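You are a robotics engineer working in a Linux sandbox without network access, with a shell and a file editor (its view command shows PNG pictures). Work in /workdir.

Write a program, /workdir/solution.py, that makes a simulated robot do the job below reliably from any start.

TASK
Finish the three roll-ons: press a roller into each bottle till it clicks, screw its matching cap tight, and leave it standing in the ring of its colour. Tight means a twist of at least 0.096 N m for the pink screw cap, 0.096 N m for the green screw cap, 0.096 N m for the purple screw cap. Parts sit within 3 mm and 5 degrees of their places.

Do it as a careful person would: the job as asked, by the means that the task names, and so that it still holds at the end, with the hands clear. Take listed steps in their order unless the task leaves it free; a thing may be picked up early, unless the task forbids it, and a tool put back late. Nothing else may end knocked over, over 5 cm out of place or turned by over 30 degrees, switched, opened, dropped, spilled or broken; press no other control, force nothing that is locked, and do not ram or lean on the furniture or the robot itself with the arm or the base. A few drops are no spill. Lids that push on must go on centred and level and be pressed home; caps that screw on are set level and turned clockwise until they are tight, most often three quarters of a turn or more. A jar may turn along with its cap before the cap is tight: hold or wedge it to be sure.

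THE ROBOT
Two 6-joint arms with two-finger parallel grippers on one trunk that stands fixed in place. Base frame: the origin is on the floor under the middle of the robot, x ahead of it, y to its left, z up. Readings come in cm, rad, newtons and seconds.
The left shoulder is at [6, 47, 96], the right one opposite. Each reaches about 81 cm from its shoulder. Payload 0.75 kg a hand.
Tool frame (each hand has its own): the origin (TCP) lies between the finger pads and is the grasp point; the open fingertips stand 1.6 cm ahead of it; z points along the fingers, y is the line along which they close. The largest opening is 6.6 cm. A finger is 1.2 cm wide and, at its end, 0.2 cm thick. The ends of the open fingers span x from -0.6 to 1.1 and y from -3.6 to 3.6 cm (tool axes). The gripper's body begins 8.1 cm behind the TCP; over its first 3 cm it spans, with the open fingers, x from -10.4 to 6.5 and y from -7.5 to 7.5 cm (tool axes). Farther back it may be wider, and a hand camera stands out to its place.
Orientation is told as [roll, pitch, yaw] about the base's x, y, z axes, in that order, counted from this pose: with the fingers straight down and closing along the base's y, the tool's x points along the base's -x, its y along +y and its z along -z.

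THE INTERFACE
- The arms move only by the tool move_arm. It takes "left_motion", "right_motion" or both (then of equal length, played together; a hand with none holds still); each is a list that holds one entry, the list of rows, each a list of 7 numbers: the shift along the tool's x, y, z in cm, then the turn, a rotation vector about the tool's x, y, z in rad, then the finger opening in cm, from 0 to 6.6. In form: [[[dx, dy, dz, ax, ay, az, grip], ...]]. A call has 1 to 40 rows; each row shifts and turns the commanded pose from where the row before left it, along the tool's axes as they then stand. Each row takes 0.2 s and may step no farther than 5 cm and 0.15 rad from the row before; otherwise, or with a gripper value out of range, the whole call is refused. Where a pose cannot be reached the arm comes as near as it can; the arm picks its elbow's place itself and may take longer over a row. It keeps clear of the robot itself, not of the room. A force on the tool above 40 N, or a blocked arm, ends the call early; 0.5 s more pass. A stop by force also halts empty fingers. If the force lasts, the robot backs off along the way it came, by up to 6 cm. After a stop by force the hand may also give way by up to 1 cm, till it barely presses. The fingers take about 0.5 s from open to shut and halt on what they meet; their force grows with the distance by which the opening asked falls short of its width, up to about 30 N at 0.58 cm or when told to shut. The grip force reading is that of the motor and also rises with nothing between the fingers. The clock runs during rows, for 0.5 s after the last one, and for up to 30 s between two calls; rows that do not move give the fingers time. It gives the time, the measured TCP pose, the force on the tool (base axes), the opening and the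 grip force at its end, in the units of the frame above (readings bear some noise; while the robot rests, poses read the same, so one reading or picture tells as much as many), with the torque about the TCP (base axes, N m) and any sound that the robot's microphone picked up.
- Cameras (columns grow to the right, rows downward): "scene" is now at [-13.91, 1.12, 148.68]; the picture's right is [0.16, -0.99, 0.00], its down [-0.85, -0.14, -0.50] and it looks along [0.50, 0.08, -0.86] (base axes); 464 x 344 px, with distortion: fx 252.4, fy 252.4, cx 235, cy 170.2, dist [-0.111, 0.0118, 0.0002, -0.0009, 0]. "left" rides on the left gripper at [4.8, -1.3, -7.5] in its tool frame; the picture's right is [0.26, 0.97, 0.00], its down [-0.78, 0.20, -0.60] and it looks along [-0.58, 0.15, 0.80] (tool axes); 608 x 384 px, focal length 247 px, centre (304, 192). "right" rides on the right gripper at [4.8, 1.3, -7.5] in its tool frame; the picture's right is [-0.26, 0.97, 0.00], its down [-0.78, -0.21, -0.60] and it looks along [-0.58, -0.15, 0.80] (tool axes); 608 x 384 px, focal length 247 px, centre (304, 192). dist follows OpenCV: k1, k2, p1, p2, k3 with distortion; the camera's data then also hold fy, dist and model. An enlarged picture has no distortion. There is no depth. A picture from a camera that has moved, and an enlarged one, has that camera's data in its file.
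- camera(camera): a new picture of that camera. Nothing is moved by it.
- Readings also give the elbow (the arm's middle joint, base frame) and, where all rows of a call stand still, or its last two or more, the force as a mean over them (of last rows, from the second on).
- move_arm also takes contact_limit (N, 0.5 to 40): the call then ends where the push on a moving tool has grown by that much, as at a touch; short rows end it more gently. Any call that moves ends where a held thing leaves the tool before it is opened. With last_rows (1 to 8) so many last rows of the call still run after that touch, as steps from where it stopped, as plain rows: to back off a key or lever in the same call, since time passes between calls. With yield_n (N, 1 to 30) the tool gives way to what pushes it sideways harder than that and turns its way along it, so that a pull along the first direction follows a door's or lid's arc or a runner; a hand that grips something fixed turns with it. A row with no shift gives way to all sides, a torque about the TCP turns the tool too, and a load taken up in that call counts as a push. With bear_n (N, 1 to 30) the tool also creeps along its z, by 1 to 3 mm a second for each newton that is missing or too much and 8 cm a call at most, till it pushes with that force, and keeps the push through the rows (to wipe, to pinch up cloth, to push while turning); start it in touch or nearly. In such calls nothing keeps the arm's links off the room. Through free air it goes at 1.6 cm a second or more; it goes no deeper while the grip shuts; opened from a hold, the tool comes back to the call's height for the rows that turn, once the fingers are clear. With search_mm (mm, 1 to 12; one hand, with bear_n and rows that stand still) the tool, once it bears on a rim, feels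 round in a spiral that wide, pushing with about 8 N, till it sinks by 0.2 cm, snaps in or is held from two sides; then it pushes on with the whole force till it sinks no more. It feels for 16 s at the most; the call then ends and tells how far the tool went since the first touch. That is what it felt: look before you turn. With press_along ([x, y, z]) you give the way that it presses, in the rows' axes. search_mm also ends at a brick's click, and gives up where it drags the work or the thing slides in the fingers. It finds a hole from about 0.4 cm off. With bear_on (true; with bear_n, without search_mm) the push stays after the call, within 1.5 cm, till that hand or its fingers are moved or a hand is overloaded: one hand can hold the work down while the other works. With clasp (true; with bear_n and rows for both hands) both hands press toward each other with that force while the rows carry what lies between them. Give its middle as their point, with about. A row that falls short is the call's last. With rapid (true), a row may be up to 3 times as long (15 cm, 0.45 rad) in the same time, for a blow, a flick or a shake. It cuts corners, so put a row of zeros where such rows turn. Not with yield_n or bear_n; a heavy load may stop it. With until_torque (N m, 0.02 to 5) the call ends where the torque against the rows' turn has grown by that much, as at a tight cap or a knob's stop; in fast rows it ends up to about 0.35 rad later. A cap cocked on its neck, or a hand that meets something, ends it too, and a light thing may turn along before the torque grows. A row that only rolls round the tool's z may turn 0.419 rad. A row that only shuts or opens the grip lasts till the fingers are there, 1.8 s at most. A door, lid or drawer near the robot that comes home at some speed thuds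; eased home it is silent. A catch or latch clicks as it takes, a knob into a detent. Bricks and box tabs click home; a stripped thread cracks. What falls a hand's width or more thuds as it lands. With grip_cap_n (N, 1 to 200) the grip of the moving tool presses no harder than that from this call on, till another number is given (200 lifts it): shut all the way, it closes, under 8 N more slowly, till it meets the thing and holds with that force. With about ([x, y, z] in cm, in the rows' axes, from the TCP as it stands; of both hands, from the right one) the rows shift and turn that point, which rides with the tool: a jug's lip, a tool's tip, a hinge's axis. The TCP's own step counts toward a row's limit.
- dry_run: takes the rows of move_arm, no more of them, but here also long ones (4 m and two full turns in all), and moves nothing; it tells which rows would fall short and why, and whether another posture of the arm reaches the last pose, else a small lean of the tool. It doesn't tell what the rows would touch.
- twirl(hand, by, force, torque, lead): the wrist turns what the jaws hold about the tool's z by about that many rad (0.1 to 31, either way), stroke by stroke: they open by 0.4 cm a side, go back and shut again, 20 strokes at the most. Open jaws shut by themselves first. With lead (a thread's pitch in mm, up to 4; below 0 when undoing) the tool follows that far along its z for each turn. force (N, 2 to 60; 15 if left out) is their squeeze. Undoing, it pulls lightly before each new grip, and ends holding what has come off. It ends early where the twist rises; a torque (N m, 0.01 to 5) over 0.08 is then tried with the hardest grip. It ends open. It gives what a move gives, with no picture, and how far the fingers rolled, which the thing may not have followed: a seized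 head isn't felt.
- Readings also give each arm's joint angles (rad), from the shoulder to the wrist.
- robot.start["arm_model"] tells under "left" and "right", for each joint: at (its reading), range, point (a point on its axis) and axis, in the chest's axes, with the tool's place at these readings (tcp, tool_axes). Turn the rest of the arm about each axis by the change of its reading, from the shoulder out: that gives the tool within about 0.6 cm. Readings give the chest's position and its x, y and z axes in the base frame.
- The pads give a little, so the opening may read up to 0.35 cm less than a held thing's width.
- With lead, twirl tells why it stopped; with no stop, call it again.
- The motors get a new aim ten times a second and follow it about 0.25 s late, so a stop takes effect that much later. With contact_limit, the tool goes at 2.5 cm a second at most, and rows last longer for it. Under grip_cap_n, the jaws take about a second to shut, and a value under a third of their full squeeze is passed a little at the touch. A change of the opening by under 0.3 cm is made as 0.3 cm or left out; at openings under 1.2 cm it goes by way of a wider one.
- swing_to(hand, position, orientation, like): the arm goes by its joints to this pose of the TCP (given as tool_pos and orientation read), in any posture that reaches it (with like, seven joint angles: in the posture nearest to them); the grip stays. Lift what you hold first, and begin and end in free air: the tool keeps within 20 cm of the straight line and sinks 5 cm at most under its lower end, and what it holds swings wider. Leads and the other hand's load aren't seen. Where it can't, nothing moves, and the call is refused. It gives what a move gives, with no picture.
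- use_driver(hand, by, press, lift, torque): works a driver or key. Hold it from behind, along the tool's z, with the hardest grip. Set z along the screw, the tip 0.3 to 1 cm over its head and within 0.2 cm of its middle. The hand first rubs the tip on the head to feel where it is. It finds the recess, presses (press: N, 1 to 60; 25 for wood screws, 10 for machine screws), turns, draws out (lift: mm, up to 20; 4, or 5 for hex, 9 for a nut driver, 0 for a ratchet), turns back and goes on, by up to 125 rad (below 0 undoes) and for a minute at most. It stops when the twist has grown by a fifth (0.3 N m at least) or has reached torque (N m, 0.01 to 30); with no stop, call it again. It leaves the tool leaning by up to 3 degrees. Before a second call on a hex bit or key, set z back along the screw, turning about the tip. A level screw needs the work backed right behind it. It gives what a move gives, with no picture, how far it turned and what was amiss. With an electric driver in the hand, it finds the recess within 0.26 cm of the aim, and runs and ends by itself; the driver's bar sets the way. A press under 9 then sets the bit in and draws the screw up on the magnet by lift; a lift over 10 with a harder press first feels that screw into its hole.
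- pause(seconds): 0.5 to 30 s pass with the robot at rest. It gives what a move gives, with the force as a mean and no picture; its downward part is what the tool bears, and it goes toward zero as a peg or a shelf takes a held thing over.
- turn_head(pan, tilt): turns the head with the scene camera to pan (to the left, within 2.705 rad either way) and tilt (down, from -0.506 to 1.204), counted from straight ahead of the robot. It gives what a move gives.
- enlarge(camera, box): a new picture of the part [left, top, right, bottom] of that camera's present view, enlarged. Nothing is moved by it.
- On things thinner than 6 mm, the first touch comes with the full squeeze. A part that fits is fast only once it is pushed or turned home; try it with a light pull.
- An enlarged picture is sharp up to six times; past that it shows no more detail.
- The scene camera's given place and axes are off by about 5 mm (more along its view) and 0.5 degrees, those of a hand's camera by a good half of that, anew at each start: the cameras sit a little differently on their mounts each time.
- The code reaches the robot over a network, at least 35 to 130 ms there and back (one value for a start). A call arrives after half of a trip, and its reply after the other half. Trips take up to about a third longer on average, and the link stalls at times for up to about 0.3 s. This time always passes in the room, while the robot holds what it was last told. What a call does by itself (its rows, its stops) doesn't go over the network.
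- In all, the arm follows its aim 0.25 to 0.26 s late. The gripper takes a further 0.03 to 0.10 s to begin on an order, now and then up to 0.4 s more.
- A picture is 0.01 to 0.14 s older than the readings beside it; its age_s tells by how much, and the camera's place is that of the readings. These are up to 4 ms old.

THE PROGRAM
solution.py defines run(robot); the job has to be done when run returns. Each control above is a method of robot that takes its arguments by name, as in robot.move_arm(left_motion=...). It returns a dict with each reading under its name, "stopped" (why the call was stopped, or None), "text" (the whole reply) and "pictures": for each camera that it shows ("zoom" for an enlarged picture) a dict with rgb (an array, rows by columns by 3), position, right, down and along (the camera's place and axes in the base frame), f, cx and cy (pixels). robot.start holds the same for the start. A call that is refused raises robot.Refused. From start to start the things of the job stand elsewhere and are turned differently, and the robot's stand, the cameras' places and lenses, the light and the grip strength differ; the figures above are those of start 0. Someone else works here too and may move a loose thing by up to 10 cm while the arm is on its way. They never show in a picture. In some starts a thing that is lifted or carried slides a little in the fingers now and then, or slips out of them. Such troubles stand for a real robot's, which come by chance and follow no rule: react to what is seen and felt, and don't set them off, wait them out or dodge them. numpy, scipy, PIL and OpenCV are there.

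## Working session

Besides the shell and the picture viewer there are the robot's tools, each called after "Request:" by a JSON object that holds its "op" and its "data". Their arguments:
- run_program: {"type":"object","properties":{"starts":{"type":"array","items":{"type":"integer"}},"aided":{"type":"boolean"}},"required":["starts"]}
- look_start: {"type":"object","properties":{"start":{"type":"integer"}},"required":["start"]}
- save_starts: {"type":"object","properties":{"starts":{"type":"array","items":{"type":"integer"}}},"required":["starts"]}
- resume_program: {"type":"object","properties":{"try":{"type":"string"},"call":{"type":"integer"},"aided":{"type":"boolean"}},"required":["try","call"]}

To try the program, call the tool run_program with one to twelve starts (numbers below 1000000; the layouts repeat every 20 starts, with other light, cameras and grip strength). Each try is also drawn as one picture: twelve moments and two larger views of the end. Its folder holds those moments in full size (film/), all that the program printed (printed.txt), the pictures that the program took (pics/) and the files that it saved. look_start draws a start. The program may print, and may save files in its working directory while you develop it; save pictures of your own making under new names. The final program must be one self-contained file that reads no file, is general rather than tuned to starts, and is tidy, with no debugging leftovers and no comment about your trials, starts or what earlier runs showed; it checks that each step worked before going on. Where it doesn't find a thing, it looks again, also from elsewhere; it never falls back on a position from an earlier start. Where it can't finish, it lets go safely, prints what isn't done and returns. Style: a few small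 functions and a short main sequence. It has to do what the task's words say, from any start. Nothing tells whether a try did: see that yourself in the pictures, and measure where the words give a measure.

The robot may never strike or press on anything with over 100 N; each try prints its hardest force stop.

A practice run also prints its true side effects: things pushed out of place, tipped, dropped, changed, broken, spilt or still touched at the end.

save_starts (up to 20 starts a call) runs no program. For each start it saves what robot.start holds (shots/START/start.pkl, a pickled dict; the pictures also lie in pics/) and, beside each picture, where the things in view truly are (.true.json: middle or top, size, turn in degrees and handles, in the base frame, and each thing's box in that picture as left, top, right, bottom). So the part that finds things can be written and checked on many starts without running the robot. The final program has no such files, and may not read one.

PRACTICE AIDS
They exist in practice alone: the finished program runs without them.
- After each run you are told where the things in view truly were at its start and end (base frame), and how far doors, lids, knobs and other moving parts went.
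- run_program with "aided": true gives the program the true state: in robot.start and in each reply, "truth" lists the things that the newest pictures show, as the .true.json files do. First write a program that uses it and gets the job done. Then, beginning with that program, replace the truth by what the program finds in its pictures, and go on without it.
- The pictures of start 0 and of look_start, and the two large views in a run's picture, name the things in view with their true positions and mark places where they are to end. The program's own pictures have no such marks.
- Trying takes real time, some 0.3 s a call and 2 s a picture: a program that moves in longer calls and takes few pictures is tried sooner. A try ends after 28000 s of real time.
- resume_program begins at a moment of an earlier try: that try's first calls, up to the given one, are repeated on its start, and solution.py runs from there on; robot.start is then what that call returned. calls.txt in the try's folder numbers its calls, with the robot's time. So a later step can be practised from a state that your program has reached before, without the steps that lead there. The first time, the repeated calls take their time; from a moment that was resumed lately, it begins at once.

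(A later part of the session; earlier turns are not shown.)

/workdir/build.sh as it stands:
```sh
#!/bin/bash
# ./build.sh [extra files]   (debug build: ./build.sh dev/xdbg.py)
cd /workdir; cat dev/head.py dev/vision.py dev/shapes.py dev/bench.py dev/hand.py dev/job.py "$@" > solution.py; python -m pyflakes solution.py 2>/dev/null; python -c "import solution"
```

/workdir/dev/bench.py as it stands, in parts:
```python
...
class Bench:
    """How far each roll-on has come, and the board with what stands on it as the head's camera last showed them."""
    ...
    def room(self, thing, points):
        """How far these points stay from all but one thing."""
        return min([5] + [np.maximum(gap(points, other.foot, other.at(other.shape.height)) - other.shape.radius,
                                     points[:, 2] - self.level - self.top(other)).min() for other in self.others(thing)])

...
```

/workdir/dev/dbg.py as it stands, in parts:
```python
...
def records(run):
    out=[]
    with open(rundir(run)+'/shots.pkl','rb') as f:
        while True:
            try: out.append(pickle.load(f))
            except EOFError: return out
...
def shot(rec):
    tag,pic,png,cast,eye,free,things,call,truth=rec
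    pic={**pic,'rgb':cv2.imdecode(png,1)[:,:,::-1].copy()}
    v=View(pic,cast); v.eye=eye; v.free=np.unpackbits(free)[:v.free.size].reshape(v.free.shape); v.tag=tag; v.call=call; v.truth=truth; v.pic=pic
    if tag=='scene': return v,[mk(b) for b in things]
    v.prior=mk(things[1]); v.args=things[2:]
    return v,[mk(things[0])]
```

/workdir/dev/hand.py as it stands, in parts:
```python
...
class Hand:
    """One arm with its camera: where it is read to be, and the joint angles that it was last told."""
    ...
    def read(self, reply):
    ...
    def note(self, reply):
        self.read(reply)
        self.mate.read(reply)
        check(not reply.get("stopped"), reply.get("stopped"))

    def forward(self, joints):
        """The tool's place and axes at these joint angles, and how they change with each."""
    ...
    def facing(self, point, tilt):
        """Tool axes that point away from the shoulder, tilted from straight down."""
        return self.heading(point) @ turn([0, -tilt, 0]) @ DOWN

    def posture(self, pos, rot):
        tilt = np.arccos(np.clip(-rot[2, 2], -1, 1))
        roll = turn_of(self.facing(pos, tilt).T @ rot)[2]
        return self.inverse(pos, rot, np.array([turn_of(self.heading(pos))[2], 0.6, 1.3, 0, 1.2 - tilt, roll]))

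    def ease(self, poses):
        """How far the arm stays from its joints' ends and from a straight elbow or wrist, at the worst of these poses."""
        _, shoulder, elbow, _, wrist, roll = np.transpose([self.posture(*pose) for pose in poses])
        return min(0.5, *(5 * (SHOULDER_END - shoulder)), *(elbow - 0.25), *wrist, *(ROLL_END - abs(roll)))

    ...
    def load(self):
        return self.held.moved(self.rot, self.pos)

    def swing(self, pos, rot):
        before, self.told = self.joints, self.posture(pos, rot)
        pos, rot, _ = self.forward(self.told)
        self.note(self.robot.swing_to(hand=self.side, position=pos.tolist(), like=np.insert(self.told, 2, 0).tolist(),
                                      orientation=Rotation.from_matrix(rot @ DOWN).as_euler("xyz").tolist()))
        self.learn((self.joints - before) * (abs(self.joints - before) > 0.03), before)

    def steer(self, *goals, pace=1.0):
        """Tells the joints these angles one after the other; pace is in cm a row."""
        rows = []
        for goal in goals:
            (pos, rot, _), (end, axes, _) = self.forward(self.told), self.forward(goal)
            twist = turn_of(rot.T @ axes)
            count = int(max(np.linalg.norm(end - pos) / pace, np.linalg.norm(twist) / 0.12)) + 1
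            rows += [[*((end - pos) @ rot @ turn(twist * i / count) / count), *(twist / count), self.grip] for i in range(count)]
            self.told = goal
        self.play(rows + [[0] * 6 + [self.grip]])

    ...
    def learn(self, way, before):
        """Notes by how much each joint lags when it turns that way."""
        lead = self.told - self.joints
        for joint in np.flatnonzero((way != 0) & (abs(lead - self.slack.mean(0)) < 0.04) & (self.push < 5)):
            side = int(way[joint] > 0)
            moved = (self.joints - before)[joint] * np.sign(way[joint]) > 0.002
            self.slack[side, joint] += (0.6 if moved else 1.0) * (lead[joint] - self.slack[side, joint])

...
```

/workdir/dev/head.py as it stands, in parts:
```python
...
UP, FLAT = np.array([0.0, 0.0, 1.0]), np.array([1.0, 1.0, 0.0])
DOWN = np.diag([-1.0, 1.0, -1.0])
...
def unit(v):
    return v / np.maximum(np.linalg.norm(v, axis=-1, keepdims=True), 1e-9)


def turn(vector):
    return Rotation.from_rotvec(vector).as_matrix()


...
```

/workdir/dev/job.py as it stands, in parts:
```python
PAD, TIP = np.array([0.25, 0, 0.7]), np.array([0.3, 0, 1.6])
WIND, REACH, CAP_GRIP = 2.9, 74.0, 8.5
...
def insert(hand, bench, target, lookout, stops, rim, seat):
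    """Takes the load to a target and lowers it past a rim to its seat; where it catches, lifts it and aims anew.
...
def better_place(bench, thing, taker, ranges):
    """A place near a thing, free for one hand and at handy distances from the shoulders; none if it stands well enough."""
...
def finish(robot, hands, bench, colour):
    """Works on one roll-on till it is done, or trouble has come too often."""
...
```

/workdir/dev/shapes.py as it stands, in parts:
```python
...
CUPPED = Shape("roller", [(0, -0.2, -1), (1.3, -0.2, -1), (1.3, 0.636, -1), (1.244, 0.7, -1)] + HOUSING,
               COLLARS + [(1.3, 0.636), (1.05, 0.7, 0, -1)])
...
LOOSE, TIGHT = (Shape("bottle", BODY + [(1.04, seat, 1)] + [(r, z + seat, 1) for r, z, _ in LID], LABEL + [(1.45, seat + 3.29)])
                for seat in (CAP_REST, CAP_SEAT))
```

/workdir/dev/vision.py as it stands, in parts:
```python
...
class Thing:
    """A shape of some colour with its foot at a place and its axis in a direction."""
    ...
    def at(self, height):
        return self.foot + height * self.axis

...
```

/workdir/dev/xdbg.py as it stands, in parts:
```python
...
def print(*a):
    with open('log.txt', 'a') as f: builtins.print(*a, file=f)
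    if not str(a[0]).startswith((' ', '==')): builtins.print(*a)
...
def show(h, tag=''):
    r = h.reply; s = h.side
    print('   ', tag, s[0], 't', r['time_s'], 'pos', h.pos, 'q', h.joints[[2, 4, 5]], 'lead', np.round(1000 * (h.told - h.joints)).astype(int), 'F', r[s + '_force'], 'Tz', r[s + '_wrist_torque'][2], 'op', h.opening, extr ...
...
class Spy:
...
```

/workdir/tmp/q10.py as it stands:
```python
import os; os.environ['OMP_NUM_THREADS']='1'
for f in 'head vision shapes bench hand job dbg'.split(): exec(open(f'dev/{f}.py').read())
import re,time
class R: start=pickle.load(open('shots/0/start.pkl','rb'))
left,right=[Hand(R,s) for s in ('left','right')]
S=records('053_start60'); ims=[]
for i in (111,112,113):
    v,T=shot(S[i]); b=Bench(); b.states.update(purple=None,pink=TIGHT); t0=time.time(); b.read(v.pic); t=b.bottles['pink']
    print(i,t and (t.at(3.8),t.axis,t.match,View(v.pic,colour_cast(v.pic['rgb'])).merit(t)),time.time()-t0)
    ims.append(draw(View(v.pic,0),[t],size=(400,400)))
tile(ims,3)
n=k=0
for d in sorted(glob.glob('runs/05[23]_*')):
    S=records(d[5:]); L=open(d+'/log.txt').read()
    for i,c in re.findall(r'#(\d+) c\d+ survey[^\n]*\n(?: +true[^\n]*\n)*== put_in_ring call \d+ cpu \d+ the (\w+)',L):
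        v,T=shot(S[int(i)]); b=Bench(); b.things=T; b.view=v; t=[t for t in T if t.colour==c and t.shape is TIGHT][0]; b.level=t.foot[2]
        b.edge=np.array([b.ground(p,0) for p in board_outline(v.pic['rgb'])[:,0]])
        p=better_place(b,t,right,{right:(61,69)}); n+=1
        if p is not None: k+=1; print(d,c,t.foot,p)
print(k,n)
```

```bash
cd /workdir; ls runs | tail -20; nproc
```

```text
051_start1086
051_start1089
052_start1008
052_start1017
052_start1026
052_start1047
052_start1052
052_start1071
053_start1071
053_start31
053_start54
053_start55
053_start56
053_start57
053_start58
053_start59
053_start60
053_start61
053_start62
053_start63
2
```

```bash
cd /workdir && sed -i 's/print(i,t and/print(i,b.level,t and/' tmp/q10.py && sed -n '1,11p' tmp/q10.py > tmp/q11.py && python tmp/q11.py; grep -n "fit_roller\|^==\|Trouble\|grip l" runs/053_start60/log.txt | head -60; grep -n "#10[5-9]\|#11[0-4]" runs/053_start60/log.txt | cut -c1-260; sed -n '515,540p' runs/053_start60/calls.txt | cut -c1-200
```

```text
111 76.45316914693079 (array([37.22,  4.8 , 78.02]), array([-0.29, -0.96, -0.02]), np.float64(0.6904761904761905), np.float64(0.5318908061777906)) 3.278785467147827
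112 76.35617458546707 (array([37.  ,  4.79, 77.85]), array([-0.31, -0.95, -0.01]), np.float64(0.75), np.float64(0.5975749114206533)) 3.3990375995635986
113 76.51733261517445 (array([37.12,  4.86, 78.05]), array([-0.3 , -0.96, -0.01]), np.float64(0.7352941176470589), np.float64(0.5741492839250542)) 3.4554879665374756
3:== fit_roller call 8 cpu 5 the purple bottle
8:    grip l t 26.6 pos [37.31 -3.65 77.6 ] q [1.01 0.98 0.05] lead [  1  -9  -6   2 -11   4] F [-3.0, 5.9, 2.9] Tz 0.0 op 1.89 
30:== set_cap call 61 cpu 13 the purple bottle
52:== screw_cap call 115 cpu 19 the purple bottle
57:    grip l t 171.5 pos [39.83  7.96 84.65] q [1.26 1.19 2.94] lead [ -2  -6 -11  -2   0   2] F [-3.7, 3.8, 1.4] Tz 0.02 op 2.77 
68:    grip l t 208.4 pos [40.08  7.76 84.37] q [1.25 1.19 2.91] lead [  2  -5 -17   0   7  -2] F [-4.4, 5.8, 0.6] Tz 0.04 op 2.77 
76:    grip l t 260.5 pos [40.18  7.88 93.23] q [ 1.12  1.41 -0.88] lead [  6 -28 -18   3   6 -11] F [-0.1, 0.8, -1.2] Tz 0.2 op 2.77 
84:== put_in_ring call 207 cpu 24 the purple bottle
108:== fit_roller call 255 cpu 30 the pink bottle
113:    grip l t 374.0 pos [33.5   0.43 77.75] q [1.4  0.78 0.08] lead [  2 -38 -10  -1  -2  -3] F [1.4, -0.8, 0.0] Tz 0.04 op 1.89 
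143:== shift call 332 cpu 38 the pink bottle
148:    grip l t 463.0 pos [40.45 16.21 80.6 ] q [1.78 0.68 0.08] lead [ -2 -32  -8   1  -2  -2] F [1.6, -1.2, -0.1] Tz 0.02 op 3.11 
155:== set_cap call 360 cpu 42 the pink bottle
177:== screw_cap call 413 cpu 47 the pink bottle
182:    grip l t 583.0 pos [36.84 11.18 84.87] q [1.52 1.07 2.97] lead [ -2 -42  -5   1  -6  -1] F [1.2, -0.7, 0.3] Tz -0.01 op 2.81 
193:    grip l t 620.9 pos [36.9  11.26 84.31] q [1.52 1.06 2.91] lead [-2 -5 -2  0 -1 -9] F [-3.3, 3.4, 2.3] Tz 0.0 op 2.81 
201:    grip l t 669.6 pos [37.06 11.33 93.12] q [ 1.4   1.29 -0.89] lead [  0 -29  -8   5  -2 -11] F [1.1, 0.5, 0.0] Tz 0.01 op 2.81 
209:== put_in_ring call 503 cpu 53 the pink bottle
216:Trouble: stopped in row 6 (right hand): the held thing left the tool; the commanded pose is now the measured one
217:== clear_hands call 523 cpu 54
222:Trouble: the pink bottle is not seen
223:== clear_hands call 531 cpu 56
227:Trouble: the pink bottle is not seen
228:== clear_hands call 534 cpu 57
232:Trouble: the pink bottle is not seen
233:== clear_hands call 537 cpu 59
237:Trouble: the pink bottle is not seen
238:== clear_hands call 540 cpu 60
242:Trouble: the pink bottle is not seen
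243:== clear_hands call 543 cpu 62
247:== fit_roller call 546 cpu 63 the green bottle
252:    grip l t 774.7 pos [29.89  4.5  77.81] q [1.67 0.67 0.08] lead [ -2 -34  -5  -4  -3  -1] F [-0.2, -0.5, -0.3] Tz 0.02 op 1.85 
274:== shift call 605 cpu 69 the green bottle
279:    grip l t 847.8 pos [48.17  7.89 80.39] q [1.16 0.95 0.05] lead [  3  -7 -10   1   5   1] F [-1.0, 1.2, 3.9] Tz -0.01 op 3.11 
288:== set_cap call 636 cpu 74 the green bottle
313:== screw_cap call 693 cpu 79 the green bottle
318:    grip l t 967.0 pos [41.79  8.03 84.52] q [1.18 1.22 2.95] lead [ 1 -2 -9  2  0  2] F [0.8, -0.9, 6.3] Tz 0.03 op 2.81 
329:    grip l t 1005.9 pos [41.96  7.99 84.18] q [1.18 1.21 2.89] lead [ -2 -55  16   4 -13  -4] F [3.0, -3.3, 0.1] Tz -0.02 op 2.81 
337:    grip l t 1055.2 pos [42.24  7.74 93.87] q [ 1.01  1.45 -0.7 ] lead [ -2 -43  18   7 -20  -7] F [2.7, -2.6, 0.5] Tz 0.03 op 2.77 
347:== put_in_ring call 781 cpu 85 the green bottle
372:== clear_hands call 833 cpu 96
198:  #105 c455 r TRUNK pink m 0.75 foot [36.77 11.9  82.49] ax [0.03 0.02] moved [ 0.06 -0.04  0.07] tool [ 2.43 -0.15  3.74]
206:  #106 c503 survey level 74.6 TIGpu[61.  -7.7] 0.55 OPEgr[47.7  9. ] 0.47 TIGpi[36.6 12.4] 0.58 CAPgr[ 73.1 -22.1] 0.98 RINgr[56.2 -3.7] 0.52 RINpi[52.5  0.2] 0.49 CUPwh[29.3  5.8] 0.36
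210:  #107 c507 r TIGHT pink m 0.80 foot [37.2  11.63 74.49] ax [0.01 0.01] moved [ 0.61 -0.81 -0.11] tool [ 2.88 -0.97 14.13]
211:  #108 c508 r TIGHT pink m 0.78 foot [37.22 11.64 74.54] ax [0.   0.01] moved [ 0.01 -0.02  0.05] tool [ 2.81 -0.99 14.08]
212:  #109 c510 r TIGHT pink m 0.81 foot [37.21 11.75 74.56] ax [0.01 0.01] moved [-0.02  0.09  0.01] tool [ 3.02 -0.09  9.55]
213:  #110 c512 r TIGHT pink m 0.74 foot [37.24 11.79 74.66] ax [0.   0.01] moved [0.   0.02 0.08] tool [2.86 0.11 6.35]
219:  #111 c531 survey level 74.6 TIGpu[61.1 -7.9] 0.54 OPEgr[47.8  8.9] 0.44 CAPgr[ 73.1 -22.2] 0.99 RINgr[56.3 -3.8] 0.56 RINpi[52.6  0.1] 0.45 CUPwh[29.3  5.7] 0.29 CUPwh[33.2  1.5] 0.17
224:  #112 c534 survey level 74.6 TIGpu[60.8 -7.8] 0.55 OPEgr[47.5  8.9] 0.46 CAPgr[ 72.8 -22.2] 0.97 RINgr[56.1 -3.8] 0.53 RINpi[52.3  0.1] 0.48 CUPwh[29.1  5.7] 0.25
229:  #113 c537 survey level 74.6 TIGpu[60.9 -7.7] 0.54 OPEgr[47.6  8.9] 0.46 CAPgr[ 73.1 -22.2] 0.97 RINgr[56.2 -3.7] 0.49 RINpi[52.5  0.2] 0.51 CUPwh[29.2  5.7] 0.31
234:  #114 c540 survey level 74.6 TIGpu[61.1 -7.9] 0.52 OPEgr[47.7  8.9] 0.49 CAPgr[ 73.  -22.2] 0.97 RINgr[56.3 -3.7] 0.53 RINpi[52.6  0.1] 0.50 CUPwh[29.3  5.7] 0.34
515 714.2 s move_arm
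516 715.3 s move_arm
517 716.5 s move_arm
518 717.6 s move_arm
519 718.8 s move_arm
520 720.0 s move_arm
521 721.3 s move_arm
522 723.5 s move_arm
523 725.6 s move_arm
524 726.5 s move_arm
525 728.1 s move_arm
526 730.1 s move_arm
527 731.6 s move_arm
528 733.5 s swing_to
529 734.7 s turn_head
530 734.7 s camera
531 734.8 s enlarge
532 737.5 s turn_head
533 737.5 s camera
534 737.6 s enlarge
535 740.1 s turn_head
536 740.1 s camera
537 740.2 s enlarge
538 742.8 s turn_head
539 742.8 s camera
540 742.9 s enlarge
```

```bash
cd /workdir && sed -n 1,8p runs/053_start60/log.txt | cut -c1-250 && cat > dev/e16.py <<'EOF'

def run(robot):
    robot = Spy(robot)
    hands = left, right = Hand(robot, "left"), Hand(robot, "right")
    left.mate, right.mate = right, left
    bench = Bench(); bench.states.update(purple=None, pink=TIGHT)
    bench.cup = Thing(CUPPED, 'white', [37.6, -3.9, 74.6], [-0.0, 0.0, 1])
    finish(robot, hands, bench, 'pink'); print(bench.states)
EOF
./build.sh dev/xdbg.py dev/e16.py
```

```text
  #0 c5 survey level 76.5 OPEpu[39.   8.7] 0.39 OPEgr[47.6  8.9] 0.44 OPEpi[39.9 17.3] 0.46 CAPpu[ 63.6 -18.6] 0.94 CAPgr[ 73.1 -22.1] 0.98 CAPpi[ 63.6 -27.4] 0.86 RINpu[59.7 -7.7] 0.53 RINgr[56.  -3.8] 0.45 RINpi[52.4  0.1] 0.47 CUPwh[29.2  5.7] 0.3
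  #1 c8 survey level 76.5 OPEpu[39.   8.7] 0.40 OPEgr[47.6  8.9] 0.44 OPEpi[39.9 17.3] 0.46 CAPpu[ 63.6 -18.6] 0.94 CAPgr[ 73.1 -22.2] 0.98 CAPpi[ 63.6 -27.4] 0.87 RINpu[59.9 -7.8] 0.55 RINgr[56.  -3.8] 0.47 RINpi[52.4  0.1] 0.47 CUPwh[29.2  5.7] 0.3
== fit_roller call 8 cpu 5 the purple bottle
  #2 c14 l CUPPED white m 0.84 foot [38.07 -3.17 74.82] ax [-0.06 -0.01] moved [ 1.35 -0.81 -1.9 ] tool [-0.89  0.71 14.15]
  #3 c15 l CUPPED white m 0.90 foot [38.11 -3.23 74.68] ax [-0.06 -0.01] moved [ 0.16 -0.04 -0.14] tool [-0.96  0.73 14.28]
  #4 c17 l CUPPED white m 0.90 foot [37.76 -3.41 74.78] ax [-0.06 -0.01] moved [-0.03 -0.12  0.16] tool [ 0.46 -0.12  8.15]
  #5 c19 l CUPPED white m 0.89 foot [37.58 -3.48 74.85] ax [-0.06 -0.01] moved [-0.02 -0.06  0.08] tool [ 0.47 -0.02  5.17]
    grip l t 26.6 pos [37.31 -3.65 77.6 ] q [1.01 0.98 0.05] lead [  1  -9  -6   2 -11   4] F [-3.0, 5.9, 2.9] Tz 0.0 op 1.89 
```

Request:
{"op": "resume_program", "data": {"try": "053_start60", "call": 531, "aided": true}}

```text
start 60: the program ran to its end; ended at 884 s after 101 calls; force stops 0; side effects: none; picture: runs/054_start60/film.png
truly, at the start (base frame, cm): counter stand middle [56.5, -4.4, 76.2], turned -47.0 degrees; rose bottle middle [40.4, 16.8, 78.7], turned -47.0 degrees; mint bottle middle [48.2, 8.3, 78.7], turned -47.0 degrees; lavender bottle middle [39.5, 8.2, 78.7], turned -47.0 degrees; roller middle [30.0, 5.2, 76.4], turned -47.0 degrees; pink screw cap middle [64.0, -28.1, 76.6], turned -47.0 degrees; roller middle [33.7, 1.1, 76.4], turned -47.0 degrees; green screw cap middle [73.4, -22.8, 76.6], turned -47.0 degrees; roller middle [37.5, -2.9, 76.4], turned -47.0 degrees; purple screw cap middle [64.0, -19.2, 76.6], turned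 -47.0 degrees
truly, at the end (base frame, cm): counter stand middle [56.7, -4.3, 76.2], turned -46.0 degrees; rose bottle middle [38.1, 2.3, 76.5], turned 144.0 degrees; mint bottle middle [48.2, 8.4, 78.7], turned -47.0 degrees; lavender bottle middle [60.4, -8.2, 79.7], turned -80.0 degrees; roller middle [30.0, 5.3, 76.4], turned -47.0 degrees; pink screw cap middle [35.6, -1.2, 76.5], turned -36.0 degrees; roller middle [35.5, -1.2, 76.5], turned 144.0 degrees; green screw cap middle [73.4, -22.8, 76.6], turned -47.0 degrees; roller middle [60.4, -8.2, 84.2], turned -71.0 degrees; purple screw cap middle [60.4, -8.2, 84.1], turned 138.0 degrees; roll-on kit board middle [53.9, -6.7, 74.9], turned -47.0 degrees
Trouble: it found no way there; nothing moved
Trouble: the pink bottle lies where no hand can take it
Trouble: the pink bottle lies where no hand can take it
Trouble: the pink bottle lies where no hand can take it
Trouble: the pink bottle lies where no hand can take it
Trouble: it found no way there; nothing moved
{'purple': None, 'green': <<run_path>.Shape object at 0x7fa4eddd2690>, 'pink': <<run_path>.Shape object at 0x7fa4edc075c0>}
```

```bash
cd /workdir && cut -c1-260 runs/054_start60/log.txt
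```

```text
  #0 c3 survey level 74.6 TIGpu[61.  -7.7] 0.55 OPEgr[47.7  8.9] 0.47 TIGpi[38.3  8.5] 0.58 CAPgr[ 73.1 -22.1] 0.97 RINgr[56.2 -3.7] 0.49 RINpi[52.5  0.2] 0.50 CUPwh[29.2  5.7] 0.34
== stand_up call 3 cpu 4 the pink bottle
  #1 c9 r TIGHT pink m 0.83 foot [38.62  7.81 76.46] ax [-0.32 -0.95] moved [ 0.32 -0.69  0.31] tool [ 7.51  0.51 13.94]
  #2 c10 r TIGHT pink m 0.75 foot [38.62  7.8  76.47] ax [-0.32 -0.95] moved [ 0.04 -0.02 -0.04] tool [ 7.54  0.51 13.92]
  #3 c12 r TIGHT pink m 0.73 foot [38.66  7.87 76.46] ax [-0.32 -0.95] moved [ 0.04  0.06 -0.01] tool [ 8.22 -0.04 10.25]
  #4 c14 r TIGHT pink m 0.70 foot [38.71  7.94 76.35] ax [-0.32 -0.95] moved [ 0.05  0.07 -0.11] tool [7.86 0.15 7.52]
    grip r t 756.5 pos [35.86 -0.84 77.36] q [1.53 0.57 2.41] lead [ 1 -6  1  2 -2 -1] F [0.5, -0.7, 5.5] Tz -0.05 op 2.81 
Trouble: it found no way there; nothing moved
== clear_hands call 18 cpu 6
    ! 19 move_arm t 762.2 right hand out of reach, approached as far as the arm can: row 10 (row 10: joint 6 at its end (1 is at the shoulder); short by 1.5 cm and 0.017 rad)
    carry r t 770.0 pos [33.65 -4.08 84.17] q [1.71 0.62 2.45] lead [ -2 -63  -6  -2  -8  -3] F [-0.2, -0.9, -5.1] Tz -0.03 op 2.81 
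    lower r t 796.5 pos [33.7  -4.07 77.39] q [1.73 0.48 2.29] lead [ -2  -4  10   6 -18 -21] F [-4.0, -9.1, 14.7] Tz -0.02 op 2.81 
    lowered 6.78 of 10.50, short 3.72
    release r t 800.9 pos [33.87 -6.52 83.27] q [1.81 0.57 2.34] lead [ -6 -56  15 -10  -8   9] F [4.4, 5.3, -3.4] Tz -0.06 op 4.81 
  #5 c48 survey level 74.6 TIGpu[61.1 -7.8] 0.55 OPEgr[47.8  8.9] 0.46 TIGpi[38.2  4.6] 0.64 CAPgr[ 73.1 -22.2] 0.97 RINgr[56.2 -3.8] 0.55 RINpi[52.6  0.1] 0.50 CUPwh[29.3  5.7] 0.35
        true rose bottle [36.6, 0.9, 76.5] yaw 150.0 tilt 90
        true pink screw cap [34.5, -2.9, 76.5] yaw 150.0 tilt 90
== stand_up call 48 cpu 9 the pink bottle
Trouble: the pink bottle lies where no hand can take it
== clear_hands call 48 cpu 10
  #6 c51 survey level 74.6 TIGpu[60.9 -7.8] 0.56 OPEgr[47.6  8.9] 0.46 TIGpi[38.   4.6] 0.65 CAPgr[ 72.9 -22.2] 0.96 RINgr[56.1 -3.8] 0.51 RINpi[52.3  0.2] 0.49 CUPwh[29.1  5.7] 0.30
        true rose bottle [36.6, 0.9, 76.5] yaw 150.0 tilt 90
        true pink screw cap [34.5, -2.9, 76.5] yaw 150.0 tilt 90
== stand_up call 51 cpu 13 the pink bottle
Trouble: the pink bottle lies where no hand can take it
== clear_hands call 51 cpu 13
  #7 c54 survey level 74.6 TIGpu[60.9 -7.7] 0.55 OPEgr[47.7  8.9] 0.46 TIGpi[38.1  4.7] 0.64 CAPgr[ 73.  -22.1] 0.98 RINgr[56.2 -3.7] 0.48 RINpi[52.5  0.2] 0.46 CUPwh[29.2  5.7] 0.33
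        true rose bottle [36.6, 0.9, 76.5] yaw 150.0 tilt 90
        true pink screw cap [34.5, -2.9, 76.5] yaw 150.0 tilt 90
== stand_up call 54 cpu 16 the pink bottle
Trouble: the pink bottle lies where no hand can take it
== clear_hands call 54 cpu 16
  #8 c57 survey level 74.6 TIGpu[61.1 -7.9] 0.53 OPEgr[47.8  8.9] 0.46 TIGpi[38.1  4.6] 0.62 CAPgr[ 73.  -22.2] 0.99 RINgr[56.3 -3.8] 0.53 RINpi[52.5  0.1] 0.49 CUPwh[29.3  5.7] 0.32
        true rose bottle [36.6, 0.9, 76.5] yaw 150.0 tilt 90
        true pink screw cap [34.5, -2.9, 76.5] yaw 150.0 tilt 90
== stand_up call 57 cpu 20 the pink bottle
Trouble: the pink bottle lies where no hand can take it
== clear_hands call 57 cpu 20
  #9 c60 survey level 74.6 TIGpu[60.8 -7.8] 0.56 OPEgr[47.5  8.9] 0.45 TIGpi[38.   4.6] 0.65 CAPgr[ 72.9 -22.2] 0.97 RINgr[56.1 -3.7] 0.48 RINpi[52.4  0.1] 0.47 CUPwh[29.1  5.7] 0.29
        true rose bottle [36.6, 0.9, 76.5] yaw 150.0 tilt 90
        true pink screw cap [34.5, -2.9, 76.5] yaw 150.0 tilt 90
== stand_up call 60 cpu 23 the pink bottle
  #10 c64 r TIGHT pink m 0.60 foot [38.5   3.89 76.15] ax [-0.49 -0.87] moved [ 0.51 -0.72  0.08] tool [ 8.23  0.85 12.3 ]
  #11 c65 r TIGHT pink m 0.77 foot [38.57  3.91 76.43] ax [-0.49 -0.87] moved [0.06 0.03 0.27] tool [ 8.37  0.86 12.01]
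  #12 c67 r TIGHT pink m 0.58 foot [38.48  3.99 76.31] ax [-0.49 -0.87] moved [-0.09  0.07 -0.11] tool [ 8.7  -0.11  8.59]
  #13 c69 r TIGHT pink m 0.61 foot [38.69  3.98 76.54] ax [-0.51 -0.86] moved [ 0.21 -0.01  0.22] tool [ 8.83 -0.05  4.83]
    grip r t 843.6 pos [34.26 -3.67 77.48] q [1.5  0.76 2.89] lead [  3  -5 -13  -2   0   7] F [-4.0, -6.1, 2.2] Tz -0.02 op 2.77 
Trouble: it found no way there; nothing moved
== clear_hands call 72 cpu 25
    ! 73 move_arm t 848.1 right hand out of reach, approached as far as the arm can: row 4 (row 4: joint 6 at its end (1 is at the shoulder); short by 1.0 cm and 0.052 rad)
    lower r t 879.6 pos [33.6  -1.51 82.41] q [1.46 0.84 2.96] lead [ -2 -20   6  -5   3  -2] F [-1.3, -3.0, 0.6] Tz -0.01 op 2.74 
    lowered 10.68 of 10.50, short -0.18
    release r t 884.1 pos [33.79 -3.65 87.17] q [1.47 0.97 2.97] lead [ -3 -59  15  -6   4   2] F [4.5, 6.6, -2.6] Tz -0.06 op 4.74 
{'purple': None, 'green': <<run_path>.Shape object at 0x7fa4eddd2690>, 'pink': <<run_path>.Shape object at 0x7fa4edc075c0>}
```

View /workdir/runs/054_start60/film.png

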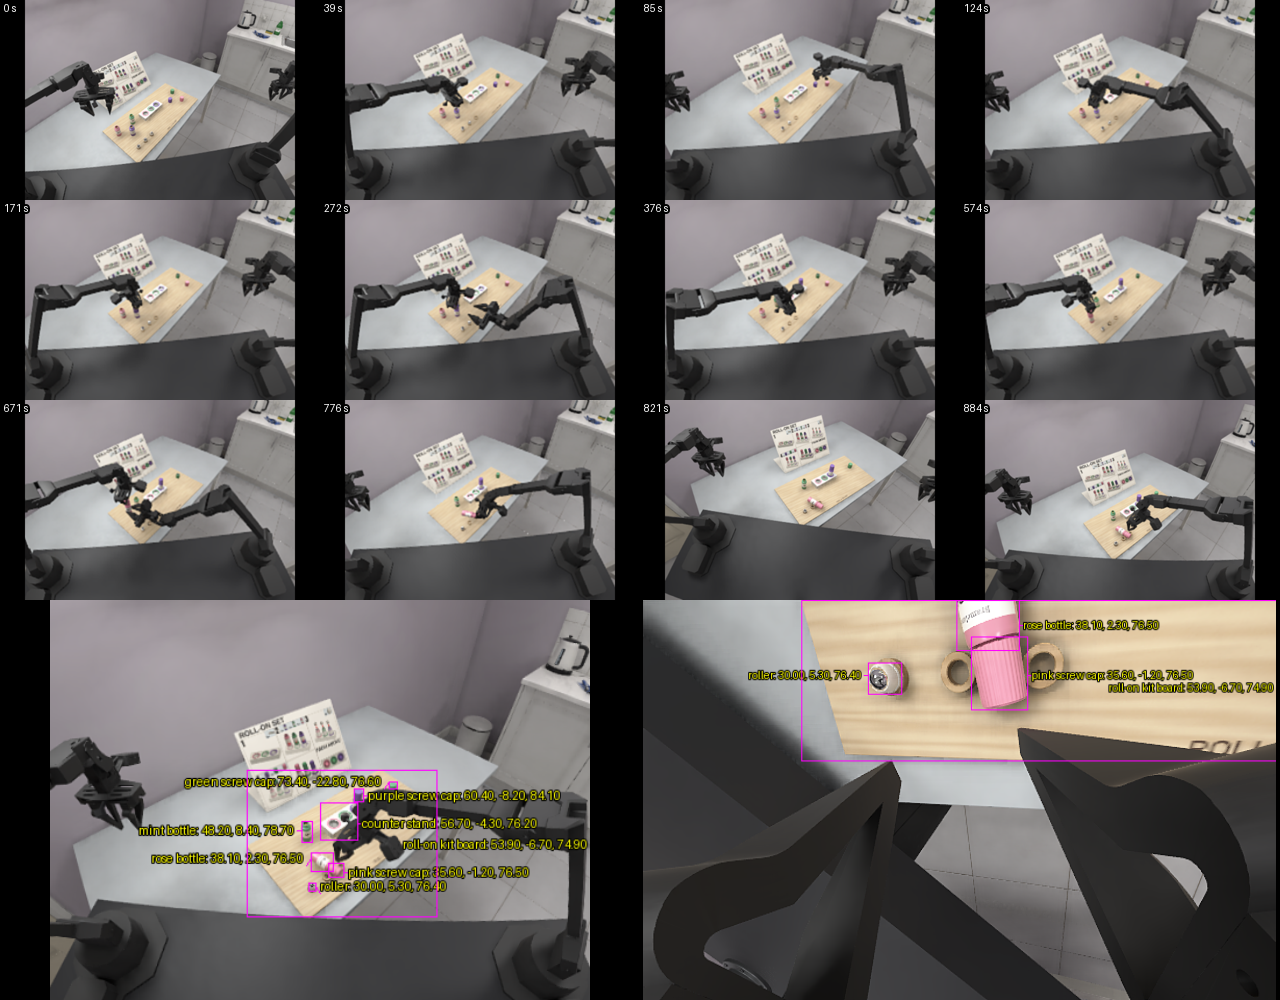

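```bash
cd /workdir && cat > tmp/q12.py <<'EOF'
import os; os.environ['OMP_NUM_THREADS']='1'
for f in 'head vision shapes bench hand job dbg'.split(): exec(open(f'dev/{f}.py').read())
class R: start=pickle.load(open('shots/0/start.pkl','rb'))
left,right=[Hand(R,s) for s in ('left','right')]
print(R.start['arm_model']['right']['range'])
for h in (right,):
  for r in (40,44,48,52,56,60,64,68):
    for z in (20.5,8.5):
      print(r,z,end=': ')
      for tilt in (0.8,1.0,1.12,1.27,1.37,1.5):
        p=h.pivots[0]*FLAT+unit(np.array([32,50,0.]))*r+UP*(74.9+z)
        q=h.posture(p,h.facing(p,tilt)); print(np.round(q[1:5],2),end=' ')
      print()
EOF
python tmp/q12.py; grep -n "c1[5-9] " runs/054_start60/trace.txt | cut -c1-200
```

```text
[[-3.05433, 3.05433], [-1.81514, 1.22173], [0.0, 0.0], [0.03491, 3.10669], [-3.05433, 3.05433], [-1.8326, 2.19911], [-3.05433, 3.05433]]
40 20.5: [-0.16  2.34  0.    0.16] [-0.16  2.47 -0.   -0.17] [-0.13  2.54  0.   -0.39] [-0.06  2.61  0.   -0.68] [ 0.01  2.64  0.   -0.88] [ 0.13  2.66  0.   -1.15] 
40 8.5: [ 0.21  2.46 -0.   -0.33] [ 0.3   2.55 -0.   -0.71] [ 0.38  2.58  0.   -0.94] [ 0.51  2.6   0.   -1.23] [ 0.6   2.59  0.   -1.42] [ 0.72  2.56  0.   -1.64] 
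44 20.5: [-0.04  2.2   0.    0.17] [-0.04  2.34 -0.   -0.16] [-0.01  2.4  -0.   -0.37] [ 0.05  2.47 -0.   -0.64] [ 0.11  2.5   0.   -0.83] [ 0.2   2.52  0.   -1.08] 
44 8.5: [ 0.29  2.31 -0.   -0.26] [ 0.36  2.4  -0.   -0.62] [ 0.42  2.44 -0.   -0.84] [ 0.53  2.46  0.   -1.11] [ 0.6   2.45  0.   -1.29] [ 0.71  2.43  0.   -1.5 ] 
48 20.5: [0.08 2.06 0.   0.21] [ 0.08  2.19 -0.   -0.13] [ 0.09  2.26 -0.   -0.33] [ 0.15  2.32 -0.   -0.6 ] [ 0.19  2.35 -0.   -0.78] [ 0.27  2.37  0.   -1.01] 
48 8.5: [ 0.37  2.16 -0.   -0.18] [ 0.42  2.25 -0.   -0.53] [ 0.47  2.29 -0.   -0.74] [ 0.56  2.31 -0.   -1.  ] [ 0.63  2.31  0.   -1.17] [ 0.72  2.29  0.   -1.37] 
52 20.5: [0.2  1.9  0.   0.25] [ 0.18  2.04 -0.   -0.08] [ 0.2   2.11 -0.   -0.28] [ 0.24  2.17 -0.   -0.54] [ 0.28  2.2  -0.   -0.71] [ 0.35  2.22 -0.   -0.93] 
52 8.5: [ 0.45  1.99 -0.   -0.1 ] [ 0.49  2.1  -0.   -0.44] [ 0.53  2.14 -0.   -0.65] [ 0.61  2.16 -0.   -0.9 ] [ 0.66  2.16 -0.   -1.06] [ 0.75  2.15  0.   -1.25] 
56 20.5: [0.31 1.72 0.   0.31] [ 0.29  1.87 -0.   -0.02] [ 0.3   1.94 -0.   -0.22] [ 0.34  2.01 -0.   -0.47] [ 0.37  2.04 -0.   -0.64] [ 0.43  2.06 -0.   -0.85] 
56 8.5: [ 0.54  1.82 -0.   -0.02] [ 0.57  1.93 -0.   -0.35] [ 0.6   1.97 -0.   -0.55] [ 0.66  2.   -0.   -0.79] [ 0.71  2.01 -0.   -0.95] [ 0.79  1.99 -0.   -1.14] 
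60 20.5: [0.43 1.53 0.   0.38] [0.4  1.69 0.   0.05] [ 0.41  1.77 -0.   -0.15] [ 0.43  1.84 -0.   -0.4 ] [ 0.46  1.87 -0.   -0.56] [ 0.52  1.89 -0.   -0.77] 
60 8.5: [0.64 1.63 0.   0.08] [ 0.65  1.75 -0.   -0.26] [ 0.68  1.8  -0.   -0.45] [ 0.73  1.83 -0.   -0.69] [ 0.77  1.84 -0.   -0.84] [ 0.84  1.82 -0.   -1.02] 
64 20.5: [0.56 1.31 0.   0.47] [0.52 1.49 0.   0.13] [ 0.52  1.58 -0.   -0.07] [ 0.54  1.65 -0.   -0.32] [ 0.56  1.69 -0.   -0.48] [ 0.61  1.71 -0.   -0.67] 
64 8.5: [0.75 1.41 0.   0.18] [ 0.74  1.55 -0.   -0.15] [ 0.76  1.6  -0.   -0.34] [ 0.81  1.64 -0.   -0.58] [ 0.85  1.65 -0.   -0.73] [ 0.91  1.64 -0.   -0.91] 
68 20.5: [0.72 1.04 0.   0.59] [0.65 1.26 0.   0.23] [0.64 1.36 0.   0.03] [ 0.65  1.44 -0.   -0.22] [ 0.67  1.48 -0.   -0.38] [ 0.71  1.5  -0.   -0.57] 
68 8.5: [0.87 1.16 0.   0.31] [ 0.85  1.32 -0.   -0.03] [ 0.86  1.39 -0.   -0.23] [ 0.9   1.43 -0.   -0.46] [ 0.93  1.44 -0.   -0.6 ] [ 0.99  1.43 -0.   -0.78] 
4:c15 r want [ 0.17  1.08 -2.32] miss [ 0.06 -0.   -0.02] tw [ 0  2 -9] dq [ 11  74 -50  12 -27   1] lead [  1  -4 -16  11  -1 -15] sl [ -3 -40 -17] [ 1 -3  1] F [-3.3, -5.0, 2.3] op 4.4 
5:c16 r want [-0.06  0.    0.  ] miss [-0.02  0.05 -0.06] tw [3 3 0] dq [  0   2   0  11   1 -18] lead [ 2 -6  2 -1 -1  3] sl [ -3 -40 -17] [ 2 -3  2] F [0.3, 1.0, 1.4] op 4.4 
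6:c18 r want [ 0.  0. 14.] miss [-0.02 -0.03 -0.6 ] tw [-11   9   4] dq [   0 -225 -104 -171  312  223] lead [  2 -54 -11  -2  -7   6] sl [ -3 -48 -13] [ 2 -3  2] F [-0.3, -0.1, -5.4] op 2.81 
7:c19 r want [-0.04 -0.   -6.8 ] miss [ 2.64 11.69 11.42] tw [ 210  193 -276] dq [  52  301 -614   91  116  425] lead [ -1 -26  -6   3  -3  -5] sl [ -3 -48 -13] [  0 -17  -6] F [-7.9, -10.2, -2.7] op 
```

```bash
cd /workdir && python - <<'EOF'
import re
s=open('dev/hand.py').read()
old=s[s.index("    def swing(self, pos, rot):"):s.index("    def steer(self")]
new='''    def swing(self, pos, rot):
        before, goal = self.joints, self.posture(pos, rot)
        pos, rot, _ = self.forward(goal)
        reply = self.robot.swing_to(hand=self.side, position=pos.tolist(), like=np.insert(goal, 2, 0).tolist(),
                                    orientation=Rotation.from_matrix(rot @ DOWN).as_euler("xyz").tolist())
        self.told = goal
        self.note(reply)
        self.learn((self.joints - before) * (abs(self.joints - before) > 0.03), before)

'''
s=s.replace(old,new); open('dev/hand.py','w').write(s)
EOF
sed -n '528,552p' runs/054_start60/calls.txt
cat > tmp/q13.py <<'EOF'
import os; os.environ['OMP_NUM_THREADS']='1'
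for f in 'head vision shapes bench hand job dbg'.split(): exec(open(f'dev/{f}.py').read())
class R: start=pickle.load(open('shots/0/start.pkl','rb'))
left,right=[Hand(R,s) for s in ('left','right')]
S=records('054_start60')
v,T=shot(S[0]); b=Bench(); b.states.update(purple=None,pink=TIGHT); b.cup=Thing(CUPPED, 'white', [37.6, -3.9, 74.6]); b.read(v.pic); t=b.bottles['pink']
p=better_place(b,t,right,{right:(44,60)}); print(t.foot,p)
point, along = t.at(CAP_GRIP), unit(t.axis * FLAT)
over = np.array([-along, np.cross(UP, along), -UP]).T
rot0=over@turn([0,0.3,0]); q0=right.posture(np.array([35.86,-0.84,91]),rot0)
p=p*FLAT+UP*74.8
rot=right.facing(p,1.27); pos=p+UP*20.5
q1=right.posture(pos,rot); print(q0,q1)
for s in np.linspace(0,1,9): print(right.forward(q0+s*(q1-q0))[0])
EOF
python tmp/q13.py
```

```text
528 733.5 s swing_to
529 734.7 s turn_head
530 734.7 s camera
531 734.8 s enlarge
532 736.0 s turn_head
533 736.0 s camera
534 736.1 s enlarge
535 742.0 s swing_to
536 743.6 s pause
537 743.6 s camera
538 745.0 s move_arm
539 746.8 s move_arm
540 746.8 s enlarge
541 747.5 s enlarge
542 750.0 s move_arm
543 750.1 s enlarge
544 752.0 s move_arm
545 752.1 s enlarge
546 754.0 s move_arm
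547 755.1 s move_arm
548 756.5 s move_arm
549 759.6 s move_arm
550 762.2 s move_arm
551 766.0 s move_arm
552 767.3 s move_arm
[38.3   8.5  76.15] [36.3   4.5  76.15]
[0.96 0.54 1.32 0.11 1.   2.79] [ 1.04  0.43  1.85 -0.   -0.41 -0.  ]
[35.86 -0.84 91.  ]
[36.62  0.44 90.59]
[37.24  1.58 90.48]
[37.67  2.56 90.67]
[37.88  3.37 91.14]
[37.87  3.99 91.86]
[37.6   4.4  92.82]
[37.08  4.58 93.97]
[36.3  4.5 95.3]
```

```bash
cd /workdir && cat > dev/e17.py <<'EOF'

def run(robot):
    robot = Spy(robot)
    hands = left, right = Hand(robot, "left"), Hand(robot, "right")
    left.mate, right.mate = right, left
    h = right; h.grip = 0; show(h)
    p0, r0 = h.pos, h.rot
    place = np.array([36.3, 4.5, 74.8])
    def t(name, pos, rot):
        try:
            h.swing(pos, rot); print('ok', name, h.pos, h.joints); return True
        except Exception as e:
            print('no', name, e, h.posture(pos, rot)); return False
    if t('direct', place + 20.5 * UP, h.facing(place, 1.27)): h.swing(p0, r0)
    if t('direct high', place + 26 * UP, h.facing(place, 1.27)): h.swing(p0, r0)
    if t('unroll', p0, h.facing(p0, 0.3)):
        t('tilt', place + 20.5 * UP, h.facing(place, 1.27))
        t('tilt high', place + 26 * UP, h.facing(place, 1.27))
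EOF
./build.sh dev/xdbg.py dev/e17.py
```

```text
(no output)
```

Request:
{"op": "resume_program", "data": {"try": "054_start60", "call": 549, "aided": true}}

```text
start 60: the program ran to its end; ended at 766 s after 5 calls; force stops 0; side effects: cap pink is still touched; picture: runs/055_start60/film.png
truly, at the start (base frame, cm): counter stand middle [56.5, -4.4, 76.2], turned -47.0 degrees; rose bottle middle [40.4, 16.8, 78.7], turned -47.0 degrees; mint bottle middle [48.2, 8.3, 78.7], turned -47.0 degrees; lavender bottle middle [39.5, 8.2, 78.7], turned -47.0 degrees; roller middle [30.0, 5.2, 76.4], turned -47.0 degrees; pink screw cap middle [64.0, -28.1, 76.6], turned -47.0 degrees; roller middle [33.7, 1.1, 76.4], turned -47.0 degrees; green screw cap middle [73.4, -22.8, 76.6], turned -47.0 degrees; roller middle [37.5, -2.9, 76.4], turned -47.0 degrees; purple screw cap middle [64.0, -19.2, 76.6], turned -47.0 degrees
truly, at the end (base frame, cm): counter stand middle [56.7, -4.3, 76.2], turned -46.0 degrees; rose bottle middle [36.8, 5.5, 92.4], turned 90.0 degrees; mint bottle middle [48.2, 8.4, 78.7], turned -47.0 degrees; roller middle [30.0, 5.3, 76.4], turned -47.0 degrees; pink screw cap middle [36.6, 5.1, 96.7], turned -31.0 degrees; green screw cap middle [73.4, -22.8, 76.6], turned -47.0 degrees; purple screw cap middle [60.4, -8.2, 84.1], turned 138.0 degrees; roll-on kit board middle [53.9, -6.7, 74.9], turned -47.0 degrees
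no direct it found no way there; nothing moved [ 1.04  0.43  1.85 -0.   -0.41 -0.  ]
no direct high it found no way there; nothing moved [ 1.04  0.32  1.8  -0.   -0.25 -0.  ]
ok unroll [35.54 -1.12 88.04] [ 1.    0.59  1.33 -0.    0.98  0.  ]
ok tilt [36.33  4.36 92.3 ] [ 1.04  0.48  1.85 -0.01 -0.4   0.01]
ok tilt high [36.3   4.25 97.29] [ 1.04  0.37  1.82 -0.02 -0.26  0.02]
```

```bash
cd /workdir && cat > tmp/q14.py <<'EOF'
import os; os.environ['OMP_NUM_THREADS']='1'
for f in 'head vision shapes bench hand job dbg'.split(): exec(open(f'dev/{f}.py').read())
class R: start=pickle.load(open('shots/0/start.pkl','rb'))
hands=left,right=[Hand(R,s) for s in ('left','right')]
bench=Bench(); bench.things=[]; bench.level=74.9
def best(bottle,nods,leans):
    def comfort(hand, rot):
        return min(hand.ease([(point, rot), (point - 17 * rot[:, 2], rot)]), bench.room(bottle, point + (BULK - TIP) @ rot.T) / 4)
    point, along = bottle.at(CAP_GRIP), unit(bottle.axis * FLAT)
    over = np.array([-along, np.cross(UP, along), -UP]).T
    out=[(comfort(hand, over @ turn([lean, 0, 0]) @ turn([0, nod, 0])),hand.side[0],lean,nod) for hand in hands for lean in leans for nod in nods]
    return max(out,key=lambda o:o[0])
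for mid in [(37,4),(40,12),(47,2),(33,10),(50,8),(48,-8)]:
    for nods,leans in [((0.3,0.45,0.2),(0,-.15,.15,-.3,.3)),((0.3,0.5,0.05),(0,-.2,.2,-.4,.4))]:
        row=[]
        for a in range(0,360,20):
            ax=np.array([np.cos(np.radians(a)),np.sin(np.radians(a)),0])
            c=best(Thing(TIGHT,'pink',np.array([*mid,76.5])-5*ax,ax),nods,leans)
            row.append('%s%2d'%(c[1],c[0]*10) if c[0]>0 else ' --')
        print(mid,' '.join(row))
EOF
time python tmp/q14.py
```

```text
(37, 4) l 5 l 5 l 5 l 5 l 5  -- r 3 r 5 r 5 r 5 r 5 r 5  -- r 5 r 5 r 5 r 5 r 5
(37, 4) l 5 l 5 l 5 l 5 l 5 r 3 r 5 r 5 r 5 r 5 r 5 r 5  -- r 5 l 5 r 5 r 5 l 5
(40, 12) l 5 l 5 l 5 l 5 l 5  -- l 0 l 2  -- r 4 r 5 r 5  -- r 5 l 5 r 4 l 2 l 5
(40, 12) l 5 l 5 l 5 l 5 l 5  -- l 1 l 4  -- r 5 r 5 r 5  -- r 5 l 5 l 5 l 5 l 5
(47, 2)  -- l 2 l 5 l 5 l 5  --  -- r 4 r 5 r 5 r 5 r 5 r 5 r 5 r 5 r 5 r 4  --
(47, 2) l 3 l 5 l 5 l 5 l 5  -- r 4 r 5 r 5 r 5 r 5 r 5 r 5 r 5 r 5 r 5 r 5 r 4
(33, 10) l 5 l 5 l 5 l 5 l 5  -- l 2 l 1 r 5 r 5 r 5 r 5 r 2 r 5 l 5 r 5 l 5 l 5
(33, 10) l 5 l 5 l 5 l 5 l 5  -- l 2 r 5 r 5 r 5 r 5 r 5 r 2 r 5 l 5 l 5 l 5 l 5
(50, 8)  -- l 4 l 5 l 5 l 5  --  -- l 4  -- r 1 r 5 r 2 r 2 r 4 r 2  --  --  --
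(50, 8) l 5 l 5 l 5 l 5 l 5  -- l 0 l 5 l 0 r 5 r 5 r 2 r 3 r 5 l 5  --  --  --
(48, -8)  --  --  --  -- l 5 r 5 r 5 r 5 r 5 r 5 r 5 r 1 r 5 r 5 r 5 r 5 r 5 r 5
(48, -8) r 5 r 0  -- l 1 l 5 r 5 r 5 r 5 r 5 r 5 r 5 r 1 r 5 r 5 r 5 r 5 r 5 r 5
real	0m42.028s
user	0m41.471s
sys	0m0.084s
```

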